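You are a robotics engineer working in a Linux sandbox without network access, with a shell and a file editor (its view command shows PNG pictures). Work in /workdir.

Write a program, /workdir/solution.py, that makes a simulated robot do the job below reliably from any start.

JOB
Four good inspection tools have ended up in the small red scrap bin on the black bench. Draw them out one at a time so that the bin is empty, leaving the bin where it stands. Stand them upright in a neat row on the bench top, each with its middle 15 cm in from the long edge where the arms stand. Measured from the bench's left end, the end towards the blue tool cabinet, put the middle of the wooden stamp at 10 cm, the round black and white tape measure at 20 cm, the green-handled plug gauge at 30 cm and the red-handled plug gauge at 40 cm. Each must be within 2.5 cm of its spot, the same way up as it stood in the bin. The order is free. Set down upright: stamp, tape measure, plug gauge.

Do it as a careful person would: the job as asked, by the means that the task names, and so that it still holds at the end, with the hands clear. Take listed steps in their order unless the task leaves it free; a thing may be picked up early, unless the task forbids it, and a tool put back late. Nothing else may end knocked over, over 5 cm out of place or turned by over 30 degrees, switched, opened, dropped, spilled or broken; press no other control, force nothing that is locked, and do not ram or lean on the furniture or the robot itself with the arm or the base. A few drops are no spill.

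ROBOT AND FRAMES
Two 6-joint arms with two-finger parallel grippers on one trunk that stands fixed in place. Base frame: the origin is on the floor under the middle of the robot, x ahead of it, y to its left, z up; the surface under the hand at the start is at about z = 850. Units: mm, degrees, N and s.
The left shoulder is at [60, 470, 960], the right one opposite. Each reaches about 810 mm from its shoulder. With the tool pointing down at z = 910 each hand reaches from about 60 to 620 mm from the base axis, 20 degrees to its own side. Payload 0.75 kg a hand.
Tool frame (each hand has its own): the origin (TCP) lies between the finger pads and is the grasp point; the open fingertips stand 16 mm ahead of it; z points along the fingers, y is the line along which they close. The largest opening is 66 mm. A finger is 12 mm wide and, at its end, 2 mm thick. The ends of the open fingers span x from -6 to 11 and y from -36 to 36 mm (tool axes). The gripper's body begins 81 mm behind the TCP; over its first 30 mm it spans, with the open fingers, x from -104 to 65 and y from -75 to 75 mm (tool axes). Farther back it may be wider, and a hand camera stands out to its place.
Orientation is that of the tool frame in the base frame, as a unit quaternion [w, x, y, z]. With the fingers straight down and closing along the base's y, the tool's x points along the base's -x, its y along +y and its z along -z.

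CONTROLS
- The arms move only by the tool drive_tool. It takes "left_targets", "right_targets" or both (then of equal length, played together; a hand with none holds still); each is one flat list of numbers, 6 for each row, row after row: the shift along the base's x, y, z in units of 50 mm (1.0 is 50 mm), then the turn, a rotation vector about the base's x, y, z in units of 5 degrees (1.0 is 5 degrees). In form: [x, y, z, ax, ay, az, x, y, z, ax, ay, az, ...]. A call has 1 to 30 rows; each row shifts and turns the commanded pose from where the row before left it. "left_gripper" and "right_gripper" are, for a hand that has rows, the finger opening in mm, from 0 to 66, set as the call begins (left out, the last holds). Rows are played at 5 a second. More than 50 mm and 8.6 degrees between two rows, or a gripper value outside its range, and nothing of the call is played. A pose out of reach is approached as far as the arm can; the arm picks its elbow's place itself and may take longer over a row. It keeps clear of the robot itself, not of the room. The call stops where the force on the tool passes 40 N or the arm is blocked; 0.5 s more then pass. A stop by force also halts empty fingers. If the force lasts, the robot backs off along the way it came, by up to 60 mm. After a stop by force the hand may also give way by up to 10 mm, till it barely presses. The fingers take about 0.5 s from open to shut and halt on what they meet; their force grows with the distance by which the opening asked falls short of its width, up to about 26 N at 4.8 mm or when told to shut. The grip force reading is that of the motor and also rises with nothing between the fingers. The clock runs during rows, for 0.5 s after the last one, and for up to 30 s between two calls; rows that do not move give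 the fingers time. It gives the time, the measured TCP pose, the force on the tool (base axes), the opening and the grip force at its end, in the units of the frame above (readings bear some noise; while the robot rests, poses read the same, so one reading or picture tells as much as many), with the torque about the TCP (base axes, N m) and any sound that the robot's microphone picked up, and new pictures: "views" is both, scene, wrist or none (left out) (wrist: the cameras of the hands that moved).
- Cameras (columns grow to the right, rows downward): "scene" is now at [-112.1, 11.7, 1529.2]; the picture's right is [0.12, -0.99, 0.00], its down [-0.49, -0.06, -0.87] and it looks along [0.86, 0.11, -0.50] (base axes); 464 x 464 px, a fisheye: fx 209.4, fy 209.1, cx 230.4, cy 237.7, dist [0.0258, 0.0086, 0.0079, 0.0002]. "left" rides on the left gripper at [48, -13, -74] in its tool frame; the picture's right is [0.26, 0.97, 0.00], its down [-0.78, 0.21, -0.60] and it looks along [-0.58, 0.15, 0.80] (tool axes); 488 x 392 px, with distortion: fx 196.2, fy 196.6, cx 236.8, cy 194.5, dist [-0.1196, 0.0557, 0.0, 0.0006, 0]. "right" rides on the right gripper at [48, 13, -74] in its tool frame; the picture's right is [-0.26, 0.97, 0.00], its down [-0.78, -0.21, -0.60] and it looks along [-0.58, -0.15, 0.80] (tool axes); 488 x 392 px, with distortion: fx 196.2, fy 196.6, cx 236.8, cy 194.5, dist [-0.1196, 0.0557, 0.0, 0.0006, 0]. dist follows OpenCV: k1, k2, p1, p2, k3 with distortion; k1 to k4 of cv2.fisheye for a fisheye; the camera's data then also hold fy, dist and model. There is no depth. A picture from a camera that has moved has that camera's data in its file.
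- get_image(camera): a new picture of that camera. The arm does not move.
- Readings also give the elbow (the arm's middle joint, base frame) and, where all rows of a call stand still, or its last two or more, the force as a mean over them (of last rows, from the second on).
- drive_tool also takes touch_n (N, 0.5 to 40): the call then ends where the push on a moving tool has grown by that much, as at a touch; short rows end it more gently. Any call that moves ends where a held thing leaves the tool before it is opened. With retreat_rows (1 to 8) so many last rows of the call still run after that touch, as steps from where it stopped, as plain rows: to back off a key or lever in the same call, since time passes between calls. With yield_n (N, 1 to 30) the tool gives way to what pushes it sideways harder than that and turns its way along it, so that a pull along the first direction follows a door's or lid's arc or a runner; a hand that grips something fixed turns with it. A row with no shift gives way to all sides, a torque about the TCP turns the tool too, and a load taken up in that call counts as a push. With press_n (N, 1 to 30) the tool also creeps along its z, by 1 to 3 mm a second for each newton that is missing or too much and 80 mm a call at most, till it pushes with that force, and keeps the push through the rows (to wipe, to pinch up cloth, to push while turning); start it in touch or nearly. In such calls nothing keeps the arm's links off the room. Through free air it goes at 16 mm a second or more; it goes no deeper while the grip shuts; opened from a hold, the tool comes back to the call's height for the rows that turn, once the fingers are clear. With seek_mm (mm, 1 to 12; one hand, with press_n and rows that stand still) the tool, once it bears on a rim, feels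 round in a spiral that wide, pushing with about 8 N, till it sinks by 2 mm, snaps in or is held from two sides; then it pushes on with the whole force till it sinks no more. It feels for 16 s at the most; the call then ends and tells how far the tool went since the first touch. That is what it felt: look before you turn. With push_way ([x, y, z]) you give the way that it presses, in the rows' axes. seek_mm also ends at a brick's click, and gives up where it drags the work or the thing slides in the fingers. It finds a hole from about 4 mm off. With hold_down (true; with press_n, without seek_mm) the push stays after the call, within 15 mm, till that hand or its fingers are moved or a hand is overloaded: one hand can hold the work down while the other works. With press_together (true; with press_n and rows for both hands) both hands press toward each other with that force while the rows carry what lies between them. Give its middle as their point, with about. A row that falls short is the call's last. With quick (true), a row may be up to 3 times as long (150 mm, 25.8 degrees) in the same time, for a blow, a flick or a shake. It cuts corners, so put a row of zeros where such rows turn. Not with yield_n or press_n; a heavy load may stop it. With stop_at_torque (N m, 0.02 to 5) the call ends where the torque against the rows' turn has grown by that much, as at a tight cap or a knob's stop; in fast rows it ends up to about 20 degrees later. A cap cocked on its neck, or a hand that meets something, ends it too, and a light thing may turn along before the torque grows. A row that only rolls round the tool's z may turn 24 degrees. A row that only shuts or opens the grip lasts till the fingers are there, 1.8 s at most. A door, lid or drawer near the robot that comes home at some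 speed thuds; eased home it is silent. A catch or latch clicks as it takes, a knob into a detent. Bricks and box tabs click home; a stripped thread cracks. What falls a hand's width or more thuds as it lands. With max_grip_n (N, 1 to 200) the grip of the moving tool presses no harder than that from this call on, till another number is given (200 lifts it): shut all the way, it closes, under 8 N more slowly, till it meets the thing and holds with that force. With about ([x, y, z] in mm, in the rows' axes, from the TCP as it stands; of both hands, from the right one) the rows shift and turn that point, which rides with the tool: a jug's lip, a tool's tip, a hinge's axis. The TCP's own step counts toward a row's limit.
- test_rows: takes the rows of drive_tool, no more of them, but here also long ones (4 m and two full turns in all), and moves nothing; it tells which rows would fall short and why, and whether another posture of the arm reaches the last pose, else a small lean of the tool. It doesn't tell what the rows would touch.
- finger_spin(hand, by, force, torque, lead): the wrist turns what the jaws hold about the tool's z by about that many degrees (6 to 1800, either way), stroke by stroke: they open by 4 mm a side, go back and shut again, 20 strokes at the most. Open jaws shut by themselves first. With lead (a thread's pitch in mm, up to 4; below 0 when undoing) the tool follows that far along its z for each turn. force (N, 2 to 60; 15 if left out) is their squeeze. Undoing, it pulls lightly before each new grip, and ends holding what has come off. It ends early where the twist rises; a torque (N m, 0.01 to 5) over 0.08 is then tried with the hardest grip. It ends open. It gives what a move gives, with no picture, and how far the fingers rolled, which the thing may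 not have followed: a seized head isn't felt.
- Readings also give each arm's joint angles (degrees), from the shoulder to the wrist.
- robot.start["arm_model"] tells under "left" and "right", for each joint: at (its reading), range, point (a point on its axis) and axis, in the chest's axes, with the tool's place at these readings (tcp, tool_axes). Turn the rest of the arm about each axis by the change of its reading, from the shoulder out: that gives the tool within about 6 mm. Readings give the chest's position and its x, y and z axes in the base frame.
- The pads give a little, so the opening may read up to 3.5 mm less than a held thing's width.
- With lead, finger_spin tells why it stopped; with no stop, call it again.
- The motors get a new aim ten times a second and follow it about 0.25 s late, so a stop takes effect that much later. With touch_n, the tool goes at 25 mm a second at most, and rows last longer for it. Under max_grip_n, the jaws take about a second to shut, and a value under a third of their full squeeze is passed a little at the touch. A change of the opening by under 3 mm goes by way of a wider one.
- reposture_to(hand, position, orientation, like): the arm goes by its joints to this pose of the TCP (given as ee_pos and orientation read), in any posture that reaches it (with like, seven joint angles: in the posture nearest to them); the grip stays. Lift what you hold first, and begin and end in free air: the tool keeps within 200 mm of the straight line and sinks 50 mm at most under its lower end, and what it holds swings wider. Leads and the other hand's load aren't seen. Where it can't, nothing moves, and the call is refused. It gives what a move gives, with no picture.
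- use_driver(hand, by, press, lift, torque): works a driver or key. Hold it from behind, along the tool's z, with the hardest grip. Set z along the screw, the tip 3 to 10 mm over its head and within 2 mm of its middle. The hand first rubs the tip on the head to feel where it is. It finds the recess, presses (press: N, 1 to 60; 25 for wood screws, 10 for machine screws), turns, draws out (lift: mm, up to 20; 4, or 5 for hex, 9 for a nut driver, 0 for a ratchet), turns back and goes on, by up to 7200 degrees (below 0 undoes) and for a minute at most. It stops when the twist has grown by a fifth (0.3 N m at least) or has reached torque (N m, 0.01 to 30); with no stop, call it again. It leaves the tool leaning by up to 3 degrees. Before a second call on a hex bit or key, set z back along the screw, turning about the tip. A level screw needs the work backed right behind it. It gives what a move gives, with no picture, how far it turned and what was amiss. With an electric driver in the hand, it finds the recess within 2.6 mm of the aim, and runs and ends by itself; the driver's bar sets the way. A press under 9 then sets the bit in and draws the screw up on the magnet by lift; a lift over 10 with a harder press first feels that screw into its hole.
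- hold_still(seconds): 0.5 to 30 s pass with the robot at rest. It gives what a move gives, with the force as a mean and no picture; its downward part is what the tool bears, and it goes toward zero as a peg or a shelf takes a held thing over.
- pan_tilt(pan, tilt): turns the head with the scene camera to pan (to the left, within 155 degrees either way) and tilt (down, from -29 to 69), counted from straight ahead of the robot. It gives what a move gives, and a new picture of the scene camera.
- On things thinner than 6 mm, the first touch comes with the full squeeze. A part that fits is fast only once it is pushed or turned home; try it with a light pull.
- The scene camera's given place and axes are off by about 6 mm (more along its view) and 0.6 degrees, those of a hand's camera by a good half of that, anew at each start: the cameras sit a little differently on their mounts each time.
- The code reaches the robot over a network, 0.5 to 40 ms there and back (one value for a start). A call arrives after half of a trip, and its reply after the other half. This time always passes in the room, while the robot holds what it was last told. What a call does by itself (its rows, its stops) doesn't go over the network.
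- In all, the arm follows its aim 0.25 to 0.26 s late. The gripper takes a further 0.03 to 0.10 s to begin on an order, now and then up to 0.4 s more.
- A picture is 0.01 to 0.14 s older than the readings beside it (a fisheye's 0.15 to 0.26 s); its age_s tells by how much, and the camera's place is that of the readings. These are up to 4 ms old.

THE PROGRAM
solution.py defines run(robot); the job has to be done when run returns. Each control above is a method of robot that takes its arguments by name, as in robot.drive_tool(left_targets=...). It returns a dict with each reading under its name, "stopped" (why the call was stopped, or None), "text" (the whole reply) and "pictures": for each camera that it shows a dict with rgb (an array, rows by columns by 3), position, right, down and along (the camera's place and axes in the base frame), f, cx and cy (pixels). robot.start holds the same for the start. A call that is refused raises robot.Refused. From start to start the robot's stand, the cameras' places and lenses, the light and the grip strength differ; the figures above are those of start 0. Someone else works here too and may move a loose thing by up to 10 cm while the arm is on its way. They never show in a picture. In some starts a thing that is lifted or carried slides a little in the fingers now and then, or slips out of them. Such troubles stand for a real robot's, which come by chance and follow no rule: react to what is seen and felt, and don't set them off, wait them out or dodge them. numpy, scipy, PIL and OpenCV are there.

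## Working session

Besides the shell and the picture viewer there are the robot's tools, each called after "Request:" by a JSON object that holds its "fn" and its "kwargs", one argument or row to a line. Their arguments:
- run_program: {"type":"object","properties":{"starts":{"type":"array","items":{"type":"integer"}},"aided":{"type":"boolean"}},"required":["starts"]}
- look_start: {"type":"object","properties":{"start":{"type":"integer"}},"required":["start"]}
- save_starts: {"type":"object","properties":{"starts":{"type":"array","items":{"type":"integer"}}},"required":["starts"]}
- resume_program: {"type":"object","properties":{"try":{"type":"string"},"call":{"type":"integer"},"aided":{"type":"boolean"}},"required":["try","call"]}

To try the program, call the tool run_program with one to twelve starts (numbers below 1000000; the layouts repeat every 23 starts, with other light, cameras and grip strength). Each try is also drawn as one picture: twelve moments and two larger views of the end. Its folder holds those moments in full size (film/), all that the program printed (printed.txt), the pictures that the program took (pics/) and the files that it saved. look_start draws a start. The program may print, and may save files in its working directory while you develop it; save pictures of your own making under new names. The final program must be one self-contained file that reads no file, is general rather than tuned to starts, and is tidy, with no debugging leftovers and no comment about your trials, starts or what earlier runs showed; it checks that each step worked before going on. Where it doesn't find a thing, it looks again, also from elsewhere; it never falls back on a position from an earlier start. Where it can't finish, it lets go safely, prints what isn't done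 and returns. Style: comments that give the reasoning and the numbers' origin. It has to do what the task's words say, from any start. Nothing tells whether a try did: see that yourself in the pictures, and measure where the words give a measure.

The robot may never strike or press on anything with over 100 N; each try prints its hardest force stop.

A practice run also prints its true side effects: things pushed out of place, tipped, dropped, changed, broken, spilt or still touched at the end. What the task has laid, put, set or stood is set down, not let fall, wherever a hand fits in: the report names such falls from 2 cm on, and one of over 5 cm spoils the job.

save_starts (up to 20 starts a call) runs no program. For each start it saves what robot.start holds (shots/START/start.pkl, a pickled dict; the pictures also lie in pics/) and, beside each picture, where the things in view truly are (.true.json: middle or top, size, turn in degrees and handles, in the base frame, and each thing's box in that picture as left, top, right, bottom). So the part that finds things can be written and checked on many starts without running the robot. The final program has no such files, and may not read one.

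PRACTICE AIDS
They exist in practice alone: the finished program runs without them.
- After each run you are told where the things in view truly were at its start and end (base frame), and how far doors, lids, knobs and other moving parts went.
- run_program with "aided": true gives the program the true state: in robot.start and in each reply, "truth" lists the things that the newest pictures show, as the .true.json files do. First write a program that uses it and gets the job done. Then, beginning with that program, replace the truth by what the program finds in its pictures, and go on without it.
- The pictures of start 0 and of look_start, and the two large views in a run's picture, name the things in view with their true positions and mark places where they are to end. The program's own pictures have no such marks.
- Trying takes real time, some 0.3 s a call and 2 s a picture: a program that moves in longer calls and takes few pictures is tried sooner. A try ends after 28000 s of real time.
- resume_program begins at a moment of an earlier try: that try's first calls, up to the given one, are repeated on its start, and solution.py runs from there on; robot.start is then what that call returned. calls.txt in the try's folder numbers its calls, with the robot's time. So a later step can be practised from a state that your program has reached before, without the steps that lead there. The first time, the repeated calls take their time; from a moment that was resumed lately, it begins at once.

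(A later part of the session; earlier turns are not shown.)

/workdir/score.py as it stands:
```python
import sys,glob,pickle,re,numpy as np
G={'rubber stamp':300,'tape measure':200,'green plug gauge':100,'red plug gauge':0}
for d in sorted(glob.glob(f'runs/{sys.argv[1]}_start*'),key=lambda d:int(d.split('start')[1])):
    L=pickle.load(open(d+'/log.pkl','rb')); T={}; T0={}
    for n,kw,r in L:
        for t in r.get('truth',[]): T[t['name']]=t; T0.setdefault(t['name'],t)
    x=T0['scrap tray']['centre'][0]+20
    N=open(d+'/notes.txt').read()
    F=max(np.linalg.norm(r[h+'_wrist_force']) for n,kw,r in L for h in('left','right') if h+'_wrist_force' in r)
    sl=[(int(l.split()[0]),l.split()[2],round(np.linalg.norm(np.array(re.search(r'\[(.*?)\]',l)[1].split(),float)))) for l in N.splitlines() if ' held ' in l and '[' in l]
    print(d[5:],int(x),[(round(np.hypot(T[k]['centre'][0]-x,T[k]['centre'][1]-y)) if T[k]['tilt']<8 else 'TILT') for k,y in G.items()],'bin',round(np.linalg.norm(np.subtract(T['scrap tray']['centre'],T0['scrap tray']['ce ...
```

Request:
{"fn": "run_program", "kwargs": {
  "starts": [29,17,18,21,24,35,3,6],
  "aided": true
}}

```text
start 29: the program ran to its end; ended at 1657 s after 524 calls; force stops 0; side effects: tape measure tipped; tape measure was dropped, not set down; tape measure was let fall 7 cm into its place; picture: runs/016_start29/film.png
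truly, at the start (base frame, mm): rubber stamp middle [355.0, -170.0, 893.0], turned -90.0 degrees; bench front strip top [425.0, -450.0, 850.0], turned -90.0 degrees; tape measure middle [420.0, -170.0, 887.0], turned -90.0 degrees; green plug gauge middle [490.0, -140.0, 911.0], turned -90.0 degrees; red plug gauge middle [490.0, -200.0, 911.0], turned -90.0 degrees; scrap tray middle [430.0, -170.0, 912.0], turned -90.0 degrees; drilled flange middle [660.0, -100.0, 866.0], turned -145.0 degrees; job card middle [630.0, 210.0, 851.0], turned -87.0 degrees
truly, at the end (base frame, mm): rubber stamp middle [452.0, 301.0, 889.0], turned 94.0 degrees; bench front strip top [425.0, -450.0, 850.0], turned -90.0 degrees; tape measure middle [317.0, -17.0, 866.0], turned -77.0 degrees; green plug gauge middle [448.0, 102.0, 907.0], turned -105.0 degrees; red plug gauge middle [449.0, -1.0, 907.0], turned -16.0 degrees; scrap tray middle [430.0, -170.0, 912.0], turned -90.0 degrees; drilled flange middle [660.0, -100.0, 866.0], turned -145.0 degrees; scrubbing brush middle [647.0, -325.0, 892.0], turned 0.0 degrees; job card middle [630.0, 210.0, 851.0], turned -87.0 degrees
truly, parts that move: parts scale tare button slides from 0 (shut) to 2 (open) mm: -0 at the start, -0 to -0 on the way, -0 at the end

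start 17: the program ran to its end; ended at 742 s after 415 calls; force stops 0; side effects: none; picture: runs/016_start17/film.png
truly, at the start (base frame, mm): rubber stamp middle [305.0, -170.0, 893.0], turned -90.0 degrees; bench front strip top [375.0, -450.0, 850.0], turned -90.0 degrees; tape measure middle [370.0, -170.0, 887.0], turned -90.0 degrees; green plug gauge middle [440.0, -140.0, 911.0], turned -90.0 degrees; red plug gauge middle [440.0, -200.0, 911.0], turned -90.0 degrees; scrap tray middle [380.0, -170.0, 912.0], turned -90.0 degrees; job card middle [580.0, 210.0, 851.0], turned -87.0 degrees; drilled flange middle [610.0, -100.0, 866.0], turned -145.0 degrees; scrubbing brush middle [597.0, -325.0, 892.0], turned 0.0 degrees; bolt middle [695.0, 150.0, 857.0], turned -66.0 degrees; bolt middle [725.0, 85.0, 857.0], turned -128.0 degrees
truly, at the end (base frame, mm): rubber stamp middle [403.0, 301.0, 889.0], turned 90.0 degrees; bench front strip top [375.0, -450.0, 850.0], turned -90.0 degrees; tape measure middle [399.0, 196.0, 883.0], turned -90.0 degrees; green plug gauge middle [401.0, 98.0, 907.0], turned -43.0 degrees; red plug gauge middle [399.0, 0.0, 907.0], turned 0.0 degrees; scrap tray middle [380.0, -170.0, 912.0], turned -90.0 degrees; scrubbing brush middle [597.0, -325.0, 892.0], turned 0.0 degrees; job card middle [580.0, 210.0, 851.0], turned -87.0 degrees; washer middle [625.0, 335.0, 851.0], turned -90.0 degrees
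truly, parts that move: parts scale tare button slides from 0 (shut) to 2 (open) mm: -0 at the start, -0 to -0 on the way, -0 at the end

start 18: the program ran to its end; ended at 1697 s after 889 calls; force stops 0; side effects: go gauge tipped; go gauge was dropped, not set down; green plug gauge was let fall 6 cm into its place; picture: runs/016_start18/film.png
truly, at the start (base frame, mm): rubber stamp middle [305.0, -170.0, 893.0], turned -90.0 degrees; bench front strip top [375.0, -450.0, 850.0], turned -90.0 degrees; tape measure middle [370.0, -170.0, 887.0], turned -90.0 degrees; green plug gauge middle [440.0, -140.0, 911.0], turned -90.0 degrees; red plug gauge middle [440.0, -200.0, 911.0], turned -90.0 degrees; scrap tray middle [380.0, -170.0, 912.0], turned -90.0 degrees; job card middle [580.0, 210.0, 851.0], turned -87.0 degrees; drilled flange middle [610.0, -100.0, 866.0], turned -145.0 degrees; scrubbing brush middle [597.0, -325.0, 892.0], turned 0.0 degrees; bolt middle [695.0, 150.0, 857.0], turned -66.0 degrees
truly, at the end (base frame, mm): rubber stamp middle [404.0, 299.0, 889.0], turned 89.0 degrees; tape measure middle [401.0, 200.0, 883.0], turned -89.0 degrees; green plug gauge middle [326.0, 126.0, 863.0], turned -135.0 degrees; red plug gauge middle [402.0, -3.0, 907.0], turned 2.0 degrees; job card middle [580.0, 210.0, 851.0], turned -87.0 degrees; scrap tray middle [380.0, -170.0, 912.0], turned -90.0 degrees; drilled flange middle [610.0, -100.0, 866.0], turned -145.0 degrees; washer middle [625.0, 335.0, 851.0], turned -90.0 degrees; bolt middle [695.0, 150.0, 857.0], turned -66.0 degrees; washer middle [682.0, 312.0, 851.0], turned -90.0 degrees; bolt middle [725.0, 85.0, 857.0], turned -128.0 degrees; nut middle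 [705.0, 275.0, 853.0], turned -30.0 degrees
truly, parts that move: parts scale tare button slides from 0 (shut) to 2 (open) mm: -0 at the start, -0 to -0 on the way, -0 at the end

start 21: the program ran to its end; ended at 1831 s after 808 calls; force stops 0; side effects: stamp tipped; stamp was dropped, not set down; picture: runs/016_start21/film.png
truly, at the start (base frame, mm): rubber stamp middle [305.0, -170.0, 893.0], turned -90.0 degrees; bench front strip top [375.0, -450.0, 850.0], turned -90.0 degrees; tape measure middle [370.0, -170.0, 887.0], turned -90.0 degrees; green plug gauge middle [440.0, -140.0, 911.0], turned -90.0 degrees; red plug gauge middle [440.0, -200.0, 911.0], turned -90.0 degrees; scrap tray middle [380.0, -170.0, 912.0], turned -90.0 degrees; job card middle [580.0, 210.0, 851.0], turned -87.0 degrees; drilled flange middle [610.0, -100.0, 866.0], turned -145.0 degrees; scrubbing brush middle [597.0, -325.0, 892.0], turned 0.0 degrees; bolt middle [695.0, 150.0, 857.0], turned -66.0 degrees; bolt middle [725.0, 85.0, 857.0], turned -128.0 degrees
truly, at the end (base frame, mm): bench front strip top [375.0, -450.0, 850.0], turned -90.0 degrees; tape measure middle [401.0, 197.0, 883.0], turned 91.0 degrees; green plug gauge middle [401.0, 98.0, 907.0], turned -58.0 degrees; red plug gauge middle [399.0, 5.0, 907.0], turned -15.0 degrees; scrap tray middle [380.0, -170.0, 912.0], turned -90.0 degrees; scrubbing brush middle [597.0, -325.0, 892.0], turned 0.0 degrees; washer middle [625.0, 335.0, 851.0], turned -90.0 degrees; job card middle [580.0, 210.0, 851.0], turned -87.0 degrees; turned flange middle [610.0, -550.0, 866.0], turned -100.0 degrees
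truly, parts that move: parts scale tare button slides from 0 (shut) to 2 (open) mm: -0 at the start, -0 to -0 on the way, -0 at the end

start 24: the program ran to its end; ended at 566 s after 329 calls; force stops 0; side effects: none; picture: runs/016_start24/film.png
truly, at the start (base frame, mm): rubber stamp middle [255.0, -170.0, 893.0], turned -90.0 degrees; bench front strip top [325.0, -450.0, 850.0], turned -90.0 degrees; tape measure middle [320.0, -170.0, 887.0], turned -90.0 degrees; green plug gauge middle [390.0, -140.0, 911.0], turned -90.0 degrees; red plug gauge middle [390.0, -200.0, 911.0], turned -90.0 degrees; scrap tray middle [330.0, -170.0, 912.0], turned -90.0 degrees; job card middle [530.0, 210.0, 851.0], turned -87.0 degrees; drilled flange middle [560.0, -100.0, 866.0], turned -145.0 degrees; scrubbing brush middle [547.0, -325.0, 892.0], turned 0.0 degrees; bolt middle [645.0, 150.0, 857.0], turned -66.0 degrees; bolt middle [675.0, 85.0, 857.0], turned -128.0 degrees; bolt middle [715.0, 160.0, 857.0], turned -98.0 degrees; bolt middle [735.0, 65.0, 857.0], turned -75.0 degrees; bronze bush middle [700.0, -275.0, 864.0], turned -90.0 degrees
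truly, at the end (base frame, mm): rubber stamp middle [351.0, 300.0, 889.0], turned 88.0 degrees; bench front strip top [325.0, -450.0, 850.0], turned -90.0 degrees; tape measure middle [347.0, 197.0, 883.0], turned 89.0 degrees; green plug gauge middle [351.0, 99.0, 907.0], turned -77.0 degrees; red plug gauge middle [348.0, 2.0, 907.0], turned 2.0 degrees; scrap tray middle [330.0, -170.0, 912.0], turned -90.0 degrees; scrubbing brush middle [547.0, -325.0, 892.0], turned 0.0 degrees; turned flange middle [560.0, -550.0, 866.0], turned -100.0 degrees; washer middle [575.0, 335.0, 851.0], turned -90.0 degrees; job card middle [530.0, 210.0, 851.0], turned -87.0 degrees
truly, parts that move: parts scale tare button slides from 0 (shut) to 2 (open) mm: -0 at the start, -0 to -0 on the way, -0 at the end

start 35: the program ran to its end; ended at 584 s after 328 calls; force stops 0; side effects: none; picture: runs/016_start35/film.png
truly, at the start (base frame, mm): rubber stamp middle [355.0, -170.0, 893.0], turned -90.0 degrees; bench front strip top [425.0, -450.0, 850.0], turned -90.0 degrees; tape measure middle [420.0, -170.0, 887.0], turned -90.0 degrees; green plug gauge middle [490.0, -140.0, 911.0], turned -90.0 degrees; red plug gauge middle [490.0, -200.0, 911.0], turned -90.0 degrees; scrap tray middle [430.0, -170.0, 912.0], turned -90.0 degrees; job card middle [630.0, 210.0, 851.0], turned -87.0 degrees; drilled flange middle [660.0, -100.0, 866.0], turned -145.0 degrees
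truly, at the end (base frame, mm): rubber stamp middle [454.0, 300.0, 889.0], turned 89.0 degrees; bench front strip top [425.0, -450.0, 850.0], turned -90.0 degrees; tape measure middle [450.0, 196.0, 883.0], turned -90.0 degrees; green plug gauge middle [448.0, 99.0, 907.0], turned -72.0 degrees; red plug gauge middle [448.0, -3.0, 907.0], turned -18.0 degrees; scrap tray middle [430.0, -170.0, 912.0], turned -90.0 degrees; scrubbing brush middle [647.0, -325.0, 892.0], turned 0.0 degrees
truly, parts that move: parts scale tare button slides from 0 (shut) to 2 (open) mm: -0 at the start, -0 to -0 on the way, -0 at the end

start 3: the program ran to its end; ended at 1316 s after 717 calls; force stops 0; side effects: none; picture: runs/016_start3/film.png
truly, at the start (base frame, mm): rubber stamp middle [355.0, -170.0, 893.0], turned -90.0 degrees; bench front strip top [425.0, -450.0, 850.0], turned -90.0 degrees; tape measure middle [420.0, -170.0, 887.0], turned -90.0 degrees; green plug gauge middle [490.0, -140.0, 911.0], turned -90.0 degrees; red plug gauge middle [490.0, -200.0, 911.0], turned -90.0 degrees; scrap tray middle [430.0, -170.0, 912.0], turned -90.0 degrees; scrubbing brush middle [647.0, -325.0, 892.0], turned 0.0 degrees; drilled flange middle [660.0, -100.0, 866.0], turned -145.0 degrees; job card middle [630.0, 210.0, 851.0], turned -87.0 degrees
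truly, at the end (base frame, mm): rubber stamp middle [449.0, 303.0, 889.0], turned 89.0 degrees; bench front strip top [425.0, -450.0, 850.0], turned -90.0 degrees; tape measure middle [453.0, 199.0, 883.0], turned 94.0 degrees; green plug gauge middle [452.0, 101.0, 907.0], turned -59.0 degrees; red plug gauge middle [450.0, 1.0, 907.0], turned -15.0 degrees; scrap tray middle [430.0, -170.0, 912.0], turned -90.0 degrees
truly, parts that move: parts scale tare button slides from 0 (shut) to 2 (open) mm: -0 at the start, -0 to -0 on the way, -0 at the end

start 6: the program ran to its end; ended at 1414 s after 751 calls; force stops 1, the hardest at 40 N; side effects: none; picture: runs/016_start6/film.png
truly, at the start (base frame, mm): rubber stamp middle [355.0, -170.0, 893.0], turned -90.0 degrees; bench front strip top [425.0, -450.0, 850.0], turned -90.0 degrees; tape measure middle [420.0, -170.0, 887.0], turned -90.0 degrees; green plug gauge middle [490.0, -140.0, 911.0], turned -90.0 degrees; red plug gauge middle [490.0, -200.0, 911.0], turned -90.0 degrees; scrap tray middle [430.0, -170.0, 912.0], turned -90.0 degrees; drilled flange middle [660.0, -100.0, 866.0], turned -145.0 degrees; scrubbing brush middle [647.0, -325.0, 892.0], turned 0.0 degrees
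truly, at the end (base frame, mm): rubber stamp middle [457.0, 300.0, 889.0], turned 90.0 degrees; bench front strip top [425.0, -450.0, 850.0], turned -90.0 degrees; tape measure middle [457.0, 205.0, 883.0], turned 95.0 degrees; green plug gauge middle [452.0, 100.0, 907.0], turned -165.0 degrees; red plug gauge middle [453.0, -3.0, 907.0], turned -15.0 degrees; scrap tray middle [430.0, -170.0, 912.0], turned -90.0 degrees
truly, parts that move: parts scale tare button slides from 0 (shut) to 2 (open) mm: -0 at the start, -0 to -0 on the way, -0 at the end
```

```bash
cd /workdir && python drops.py 016; python score.py 016; ls runs | tail -12
```

```text
start3 0 170 green REAL [ 493 -144 1038] -> ([485, -140, 911], 0) | 0 0.45 | ok
start3 0 492 green own [372  18 943] -> ([347, 94, 863], 95) | 95 0.56 | ok
start3 0 573 green REAL [342 102 902] -> ([338, 99, 863], 95) | 95 0.57 | ok
start6 0 163 green REAL [ 493 -138 1071] -> ([490, -140, 911], 0) | 0 0.47 | ok
start6 0 227 green REAL [ 490 -138 1087] -> ([485, -137, 911], 0) | 0 0.43 | ok
start17 -50 56 stamp own [ 359 -177  980] -> ([350, -175, 893], 0) | 0 0.56 | ok
start17 -50 252 red p REAL [ 451   -4 1000] -> ([444, -6, 907], 0) | 0 0.54 | ok
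start18 -50 203 green own [416  55 958] -> ([376, 126, 863], 94) | 95 0.61 | ok
start18 -50 670 green REAL [425 103 929] -> ([376, 126, 863], 94) | 95 0.53 | ok
start18 -50 741 green REAL [424 105 929] -> ([376, 126, 863], 94) | 95 0.53 | ok
start18 -50 840 green REAL [425 105 928] -> ([376, 126, 863], 94) | 95 0.53 | ok
start21 -50 59 stamp REAL [ 368  -18 1063] -> ([417, -48, 272], 89) | 0 0.0 |  it was not 
start29 0 123 green own [ 483 -142  972] -> ([481, -142, 1039], 3) |  | ok
start29 0 258 tape  REAL [ 353  -25 1019] -> ([317, -17, 866], 90) | 90 0.36 | ok
016_start3 450 [3, 3, 2, 1] bin 0 F 36 t 1316 [(688, 'tape', 16)]  [('108', 'green', ' it is not where it should be'), ('170', 'green', 'slip'), ('381', 'green', ' it is somewhere else at each '), ('492', 'green', 'slip')]
016_start6 450 [7, 9, 2, 4] bin 0 F 37 t 1414 [(625, 'green', 34), (717, 'tape', 14)]  [('163', 'green', 'slip'), ('227', 'green', 'slip'), ('433', 'green', ' it is somewhere else at each '), ('719', 'tape ', ' the force on the tool passed ')]
016_start17 400 [3, 4, 2, 1] bin 0 F 30 t 742 [(211, 'green', 14), (246, 'red', 53)]  [('56', 'stamp', 'slip'), ('252', 'red p', 'slip'), ('415', 'Done:', ' the bin is empty and the four')]
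016_start18 400 [4, 1, 'TILT', 4] bin 0 F 33 t 1698 [] CRASH [('79', 'stamp', ' it is not where it should be'), ('203', 'green', 'slip'), ('274', 'green', ' it is not where it should be'), ('293', 'green', ' it is somewhere else at each ')]
016_start21 400 ['TILT', 3, 2, 5] bin 0 F 35 t 1831 []  [('59', 'stamp', 'slip'), ('200', 'stamp', ' it was not found'), ('499', 'stamp', ' it was not found'), ('648', 'stamp', ' it was not found')]
016_start24 350 [1, 4, 1, 3] bin 0 F 36 t 566 [(238, 'red', 16)]  [('329', 'Done:', ' the bin is empty and the four')]
016_start29 450 [2, 'TILT', 3, 1] bin 0 F 40 t 1657 [(126, 'green', 33), (194, 'red', 37), (227, 'tape', 14)] CRASH [('123', 'green', 'slip'), ('258', 'tape ', 'slip'), ('405', 'tape ', ' it is not where it should be'), ('494', 'tape ', ' no hand can get at it')]
016_start35 450 [4, 4, 2, 4] bin 0 F 35 t 584 []  [('111', 'green', ' it is not where it should be'), ('328', 'Done:', ' the bin is empty and the four')]
015_start29
015_start32
015_start38
015_start39
016_start17
016_start18
016_start21
016_start24
016_start29
016_start3
016_start35
016_start6
```

```bash
cd /workdir && wc src/*.py && cat final.sh build.sh buildsd.sh && cat src/00_doc.py src/70_job.py
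```

```text
   11   143   736 src/00_doc.py
   95   356  2753 src/10_base.py
  194  1170  9432 src/20_arm.py
  162  1058  8511 src/30_view.py
  109   841  6216 src/40_see.py
   58   427  2938 src/42_bench.py
  112   801  5712 src/45_things.py
  166  1082  8111 src/50_plan.py
  158  1054  8287 src/60_world.py
  349  1695 15199 src/70_job.py
 1414  8627 67895 total
cat src/*.py | grep -v 'note(' > solution.py
cat src/*.py recorder.py > solution.py
(cat src/*.py; echo "SHIFTS = $1"; echo "SEED, MOST, CHANCE_DROP = $2, $3, $4"; sed '/^def job/,$d' shifter.py; sed 's/    _run(Dropper(robot))/    shift_beliefs(robot); _run(Dropper(robot))/; s/>= 2 or/>= 3 or/' dropper.py; cat recorder.py) > solution.py
"""Takes four inspection tools out of the scrap bin and stands them in a row on the bench.

1. Both hands photograph the bench. The arms' readings are off by several degrees, so their errors
   are first found from these pictures; then the bench's edges, the bin and the tools are.
2. For each tool a grip is planned that keeps off the bin and the other tools. Where the arm that
   reaches into the bin does not reach the spot, it stands the tool down for the other arm.
3. The hand camera checks the tool before it is gripped, while it is carried and after it is set
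   down. A tool that has been moved or has slipped out is sought and taken up again.
4. The finished row is inspected, and whatever is off its spot is put right.
"""

# ---------------------------------------------------------------------------------------------
# The job
# ---------------------------------------------------------------------------------------------

# Stances from which the left hand looks the bench over; the right one takes their mirror images.
# They stay above the hands' starting height, and differ in yaw and lean so that the calibration
# can tell the joints' errors apart.
SURVEY = np.array([[270, 120, 1080, -10, -5, 0], [330, 30, 1070, -45, 15, 0],
                   [380, 150, 1075, -95, 20, 0], [350, 150, 1080, -100, -15, 0],
                   [390, 180, 1070, -60, 0, 0], [420, 150, 1070, -20, 20, 0],
                   [380, 250, 1070, 40, 0, 0], [400, 270, 1100, 0, -18, 0],
                   [270, 280, 1100, -90, 0, 0], [300, 380, 1100, 0, -18, 0]], float)
PARKED = np.array([260, 400, 1100, -25, 0, 0], float)  # out of the other arm's way
EMPTY_STEP, LADEN_STEP = 35, 18  # mm a row; a load goes at half speed so as not to swing
STEPS_A_TOOL = 24  # four are needed at most; the rest are for putting things right
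ROUNDS = 4  # of placing the tools and then inspecting the row


def mirrored(stances, arm):
    return stances * [1, arm.side, 1, arm.side, 1, arm.side]


class Job:
    def __init__(self, robot):
        link = Link(robot)
        self.arms = [Arm(link, "right"), Arm(link, "left")]
        self.world = World()
        self.arm = self.arms[0]  # the one at work
        self.load = None  # what it holds

    # Getting about

    def use(self, arm):
        """One arm works at a time; the other one waits out of its way."""
        if arm is not self.arm:
            self.park()
        self.arm = arm

    def park(self):
        stance = mirrored(PARKED, self.arm)
        if np.linalg.norm(self.arm.pose[:3, 3] - stance[:3]) > 40:
            self.travel(stance)

    def bulk(self):
        """The points of the hand and its load, and the solids that they must keep off."""
        if self.load:
            return self.load.points, self.world.obstacles(but=self.load.tool)
        return hand_points(self.arm.gap), self.world.obstacles()

    def rise(self):
        """Lifts the hand straight up until it has room to travel."""
        start = self.arm.stance(self.arm.pose)
        end = raised(start, *self.bulk())
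        if end[2] > start[2] + 8:
            self.arm.settle(end, 8, 6)

    def travel(self, stance):
        """Takes the hand, empty or laden, to above a stance."""
        arm = self.arm
        route = plan_route(arm, arm.stance(arm.pose), stance, *self.bulk())
        if route is None:
            raise Trouble(f"the {arm.name} hand has no way to {np.round(stance[:3], -1)}")
        self.rise()
        if self.load:
            route[:, 2] += SAG
        arm.follow(route[1:], LADEN_STEP if self.load else EMPTY_STEP)

    # Looking

    def look_all_over(self, stances):
        """Pictures by one hand after the other; each ends parked."""
        views = []
        for arm in self.arms:
            for stance in mirrored(np.vstack([stances, PARKED]), arm):
                with reported("survey"):
                    arm.follow([stance], EMPTY_STEP)
                    views.append(arm.look())
        return views

    def survey(self):
        """Calibrates the arms and finds bench, bin and tools, if need be from further stances."""
        world, views = self.world, []
        self.arms[1].follow([PARKED], EMPTY_STEP)
        for stances in (SURVEY, SURVEY + [-40, 20, 25, 15, -5, 0]):
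            views += self.look_all_over(stances)
            world.bench = find_bench(views, calibrate(self.arms, views))
            if world.bench is not None and world.find_bin(views):
                break
        else:
            raise Trouble(f"the {'bench' if world.bench is None else 'bin'} was not found")
        note("bench", world.bench[:3, 3], round(heading(world.bench[:, 0]), 2))
        world.find_in_bin(world.tools, views)

    def check_bin(self, but):
        """Finds the bin and what stands in it afresh, as it may have been moved. That takes views
        from all round: from close above, the ledge at its back passes for its rim."""
        world = self.world
        tools = [tool for tool in world.known(but) if tool.upright and world.in_bin(tool.middle)]
        self.park()
        views = self.look_all_over(SURVEY)
        if world.find_bin(views):
            world.find_in_bin(tools, views)

    def look_at(self, place, *asides):
        """Pictures of a place from high up, by the nearer arm, its view turned by each aside."""
        arm = min(self.arms, key=lambda arm: np.linalg.norm(place - arm.shoulder))
        views = []
        for aside in asides:
            yaw = heading(place - arm.shoulder) + aside
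            for lean, back in grid((0, 10, 20, 30), (30, 60)):
                x, y, _ = apply(standing(place, yaw), -X * (back + 3 * lean))
                stance = np.array([x, y, self.world.bench[2, 3] + 215, yaw, lean, 0])
                if arm.spare_reach(hand_pose(stance)) > 5:
                    self.use(arm)
                    self.travel(stance)
                    arm.set_gap(66)
                    views.append(arm.look())
                    break
        return views

    def search(self, tool):
        """Looks for a tool from two sides: where it was lost, then farther and farther away."""
        world = self.world
        if world.in_bin(tool.lost_at, margin=-150):  # near enough for the hand to meet the bin
            self.check_bin(but=tool)
        all_over = apply(world.bench, grid((90, 260), range(-40, -900, -160), [0]))
        places = [world.bin[:3, 3], *all_over]
        places.sort(key=lambda place: np.linalg.norm(place - tool.lost_at))
        best, found = LIKELY, None
        for place in [tool.lost_at, *places]:
            views = self.look_at(place, -40, 40)
            pose, share = world.find_tool(tool, views, place, 130, toppled=True)
            if share > best:
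                best, found = share, pose
            if best > SURE:
                break
        if found is None:
            raise Stuck("it was not found")
        tool.pose = found

    def has_stayed(self, tool):
        """Finds a tool afresh from the hand; false if it has moved by most of a plan's room."""
        before = tool.pose
        self.world.confirm(tool, [self.arm.look()])
        if tool.pose is None:
            raise Trouble("it is not where it should be")
        way, angle = difference(before, tool.pose)
        return np.linalg.norm(way) < 6 and np.linalg.norm(angle) < 10

    # Picking up

    def plan(self, tool):
        """The arm and the grip with which the whole of the tool's next move is easiest."""
        world = self.world
        outside, obstacles = world.solids(but=tool), world.obstacles(but=tool)
        solids = world.solids(tool, BIN_WALLS) if world.in_bin(tool.middle) else outside
        options = []
        for arm in self.arms:
            groups = world.destinations(tool, arm, self.arms)
            for cost, load in plan_grips(arm, tool, solids, obstacles):
                options += [(cost + later, arm, load, targets) for later, targets in groups]
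        least, best = np.inf, None
        for cost, arm, load, targets in sorted(options, key=lambda option: option[0]):
            if cost >= least:
                break
            more, target = plan_set_down(arm, load, targets, outside)
            if cost + more < least:
                ends = [arm.stance(load.hand_at(pose)) for pose in (tool.pose, target)]
                if plan_route(arm, *ends, load.points, obstacles) is not None:
                    least, best = cost + more, (arm, load)
                    told = arm.name, round(least), ends[0], round(room_from_above(hand_pose(ends[0]), load.width + GRIP_PLAY, tool.bottom(tool.pose), solids)), ends[1]  # note(
        if best is None:
            raise Stuck("no hand can get at it")
        note("plan", tool.name[:5], *told)
        return best

    def approach(self, tool):
        """Brings an open hand around the tool, following it if it is moved meanwhile, and returns
        the load that the tool is to be."""
        in_bin = self.world.in_bin(tool.middle)
        for attempt in range(4):
            if attempt and in_bin:
                self.check_bin(but=tool)
            arm, load = self.plan(tool)
            top = tool.top(tool.pose)
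            self.use(arm)
            self.travel(at_height(arm.stance(load.hand_at(tool.pose)), top + HOVER))
            arm.set_gap(load.width + GRIP_PLAY)
            if not self.has_stayed(tool):
                continue
            grip = arm.stance(load.hand_at(tool.pose))
            arm.settle(at_height(grip, arm.pose[2, 3] - 8), 2.5, 8)
            arm.settle(at_height(grip, top + JUST_OVER), 2, 5)
            if self.has_stayed(tool):
                arm.settle(arm.stance(load.hand_at(tool.pose)), 3, 3, tries=4)
                return Load(tool, inverse(arm.pose) @ tool.pose, load.width)
        raise Trouble("it is somewhere else at each look")

    def is_holding(self):
        # The pads give by 3.5 mm, and the fingers reach down to the neck of the stamp's knob.
        return 0.35 * self.load.width < self.arm.gap < self.load.width + 6

    def check_grip(self):
        if not self.is_holding():
            raise Trouble(f"it is not in the fingers, which are {self.arm.gap:.0f} mm apart")

    def look_at_load(self):
        """Checks that the tool is still held; true if it has slid in the fingers."""
        view = self.arm.look()
        self.check_grip()
        seen = find_held(self.load, view)
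        slid = np.linalg.norm((seen - self.load.held)[:3, 3]) > 9  # one picture may err by so much
        if slid:
            self.load.held = seen
        return slid

    def pick_up(self, tool):
        self.load = self.approach(tool)
        tool.was_set_down = False
        self.arm.set_gap(0)
        self.check_grip()
        self.rise()
        self.look_at_load()

    # Putting down

    def carry(self):
        """Takes the load to above the best place for it, and returns the tool's pose there."""
        arm, load, world = self.arm, self.load, self.world
        # If nothing else will do, it goes back to where it came from.
        groups = world.destinations(load.tool, arm, self.arms) + [(1e6, [load.tool.pose])]
        solids = world.solids(but=load.tool)
        for _ in range(3):
            plans = [(later, *plan_set_down(arm, load, poses, solids)) for later, poses in groups]
            target = min(plans, key=lambda plan: plan[0] + plan[1])[2]
            if target is None:
                raise Trouble("as it sits in the fingers, it cannot be set down")
            self.travel(arm.stance(load.hand_at(target)))
            if not self.look_at_load():
                break
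        return target

    def lower(self, depth):
        """Lowers the load until something bears it, which is expected after depth mm. The force
        reading is mostly friction, so the touch is told by the hand ceasing to follow."""
        arm, unfollowed = self.arm, 0.0
        # Joints may stick for a step or two, so a halt above the expected depth has to last longer.
        while depth > -16 and unfollowed < (4 if depth < 4 else 10):
            before = arm.pose[2, 3]
            arm.nudge(-3 * Z)
            sunk = before - arm.pose[2, 3]
            depth -= sunk
            unfollowed = unfollowed + 3 - sunk if sunk < 1.5 else 0.0
        note("down", self.load.tool.name[:5], round(depth, 1), round(unfollowed, 1), arm.gap)
        arm.nudge(Z * unfollowed)  # or the hand would drop by as much when it opens

    def let_go(self):
        load, self.load = self.load, None
        self.arm.set_gap(load.width + RELEASE_PLAY)
        self.rise()

    def put_down(self):
        """Carries the load off, sets it down, and sees where it has come to stand."""
        arm, tool = self.arm, self.load.tool
        target = self.carry()
        stance = arm.stance(self.load.hand_at(target))
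        # The aim is put right while the tool is still in the air by more than the arm may sag.
        arm.settle(at_height(stance, stance[2] + 24), 3, 6, tries=2)
        arm.settle(at_height(stance, stance[2] + 11), 2.5, 4)
        self.lower(arm.pose[2, 3] - stance[2])
        self.check_grip()
        tool.pose, tool.was_set_down, tool.moves = target, True, tool.moves + 1
        self.let_go()
        self.has_stayed(tool)

    def abandon_load(self):
        """The last resort for a load that cannot be carried off: it is laid down where it is."""
        tool, pose = self.load.tool, self.arm.pose @ self.load.held
        with reported(tool.name):
            self.arm.nudge(-20 * Z)  # takes up the lag that lifting has left
            self.lower(tool.bottom(self.arm.pose @ self.load.held) - self.world.bench[2, 3])
        tool.lose(pose[:3, 3])
        self.let_go()

    # The whole

    def recover(self, tool):
        """After a failed step: keeps a load that is still held, else frees and lifts the hand."""
        arm = self.arm
        if self.load:
            arm.set_gap(0)
            if self.is_holding():
                self.rise()
                self.look_at_load()
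                return
            tool.lose(apply(arm.pose @ self.load.held, Z * tool.height / 2))
            self.load = None
            arm.set_gap(arm.gap + 10)
        elif tool.pose is not None:
            tool.lose(tool.middle)
        self.rise()

    def place(self, tool):
        """Takes whichever step is next for a tool, until it stands on its spot."""
        failed = False
        for _ in range(STEPS_A_TOOL):
            try:
                if failed:
                    self.recover(tool)
                elif self.load:
                    self.put_down()
                elif tool.pose is None:
                    self.search(tool)
                elif self.world.is_placed(tool):
                    return
                else:
                    self.pick_up(tool)
                failed = False
            except Trouble as trouble:
                print(f"{tool.name}: {trouble}")
                if isinstance(trouble, Stuck):
                    return
                failed = True
        if self.load:
            self.abandon_load()

    def work(self):
        world = self.world
        self.survey()
        for _ in range(ROUNDS):
            for tool in world.tools:
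                self.place(tool)
            for tool in sorted(world.known(), key=lambda tool: tool.spot):
                with reported(tool.name):
                    world.confirm(tool, self.look_at(tool.middle, 0))
            if all(map(world.is_placed, world.tools)):
                break
        self.park()


def run(robot):
    job = Job(robot)
    with reported("The job was broken off"):
        job.work()
    undone = [tool.name for tool in job.world.tools if not job.world.is_placed(tool)]
    if undone:
        print("Not done; not standing on their spots:", ", ".join(undone))
    else:
        print("Done: the bin is empty and the four tools stand in their row.")
```

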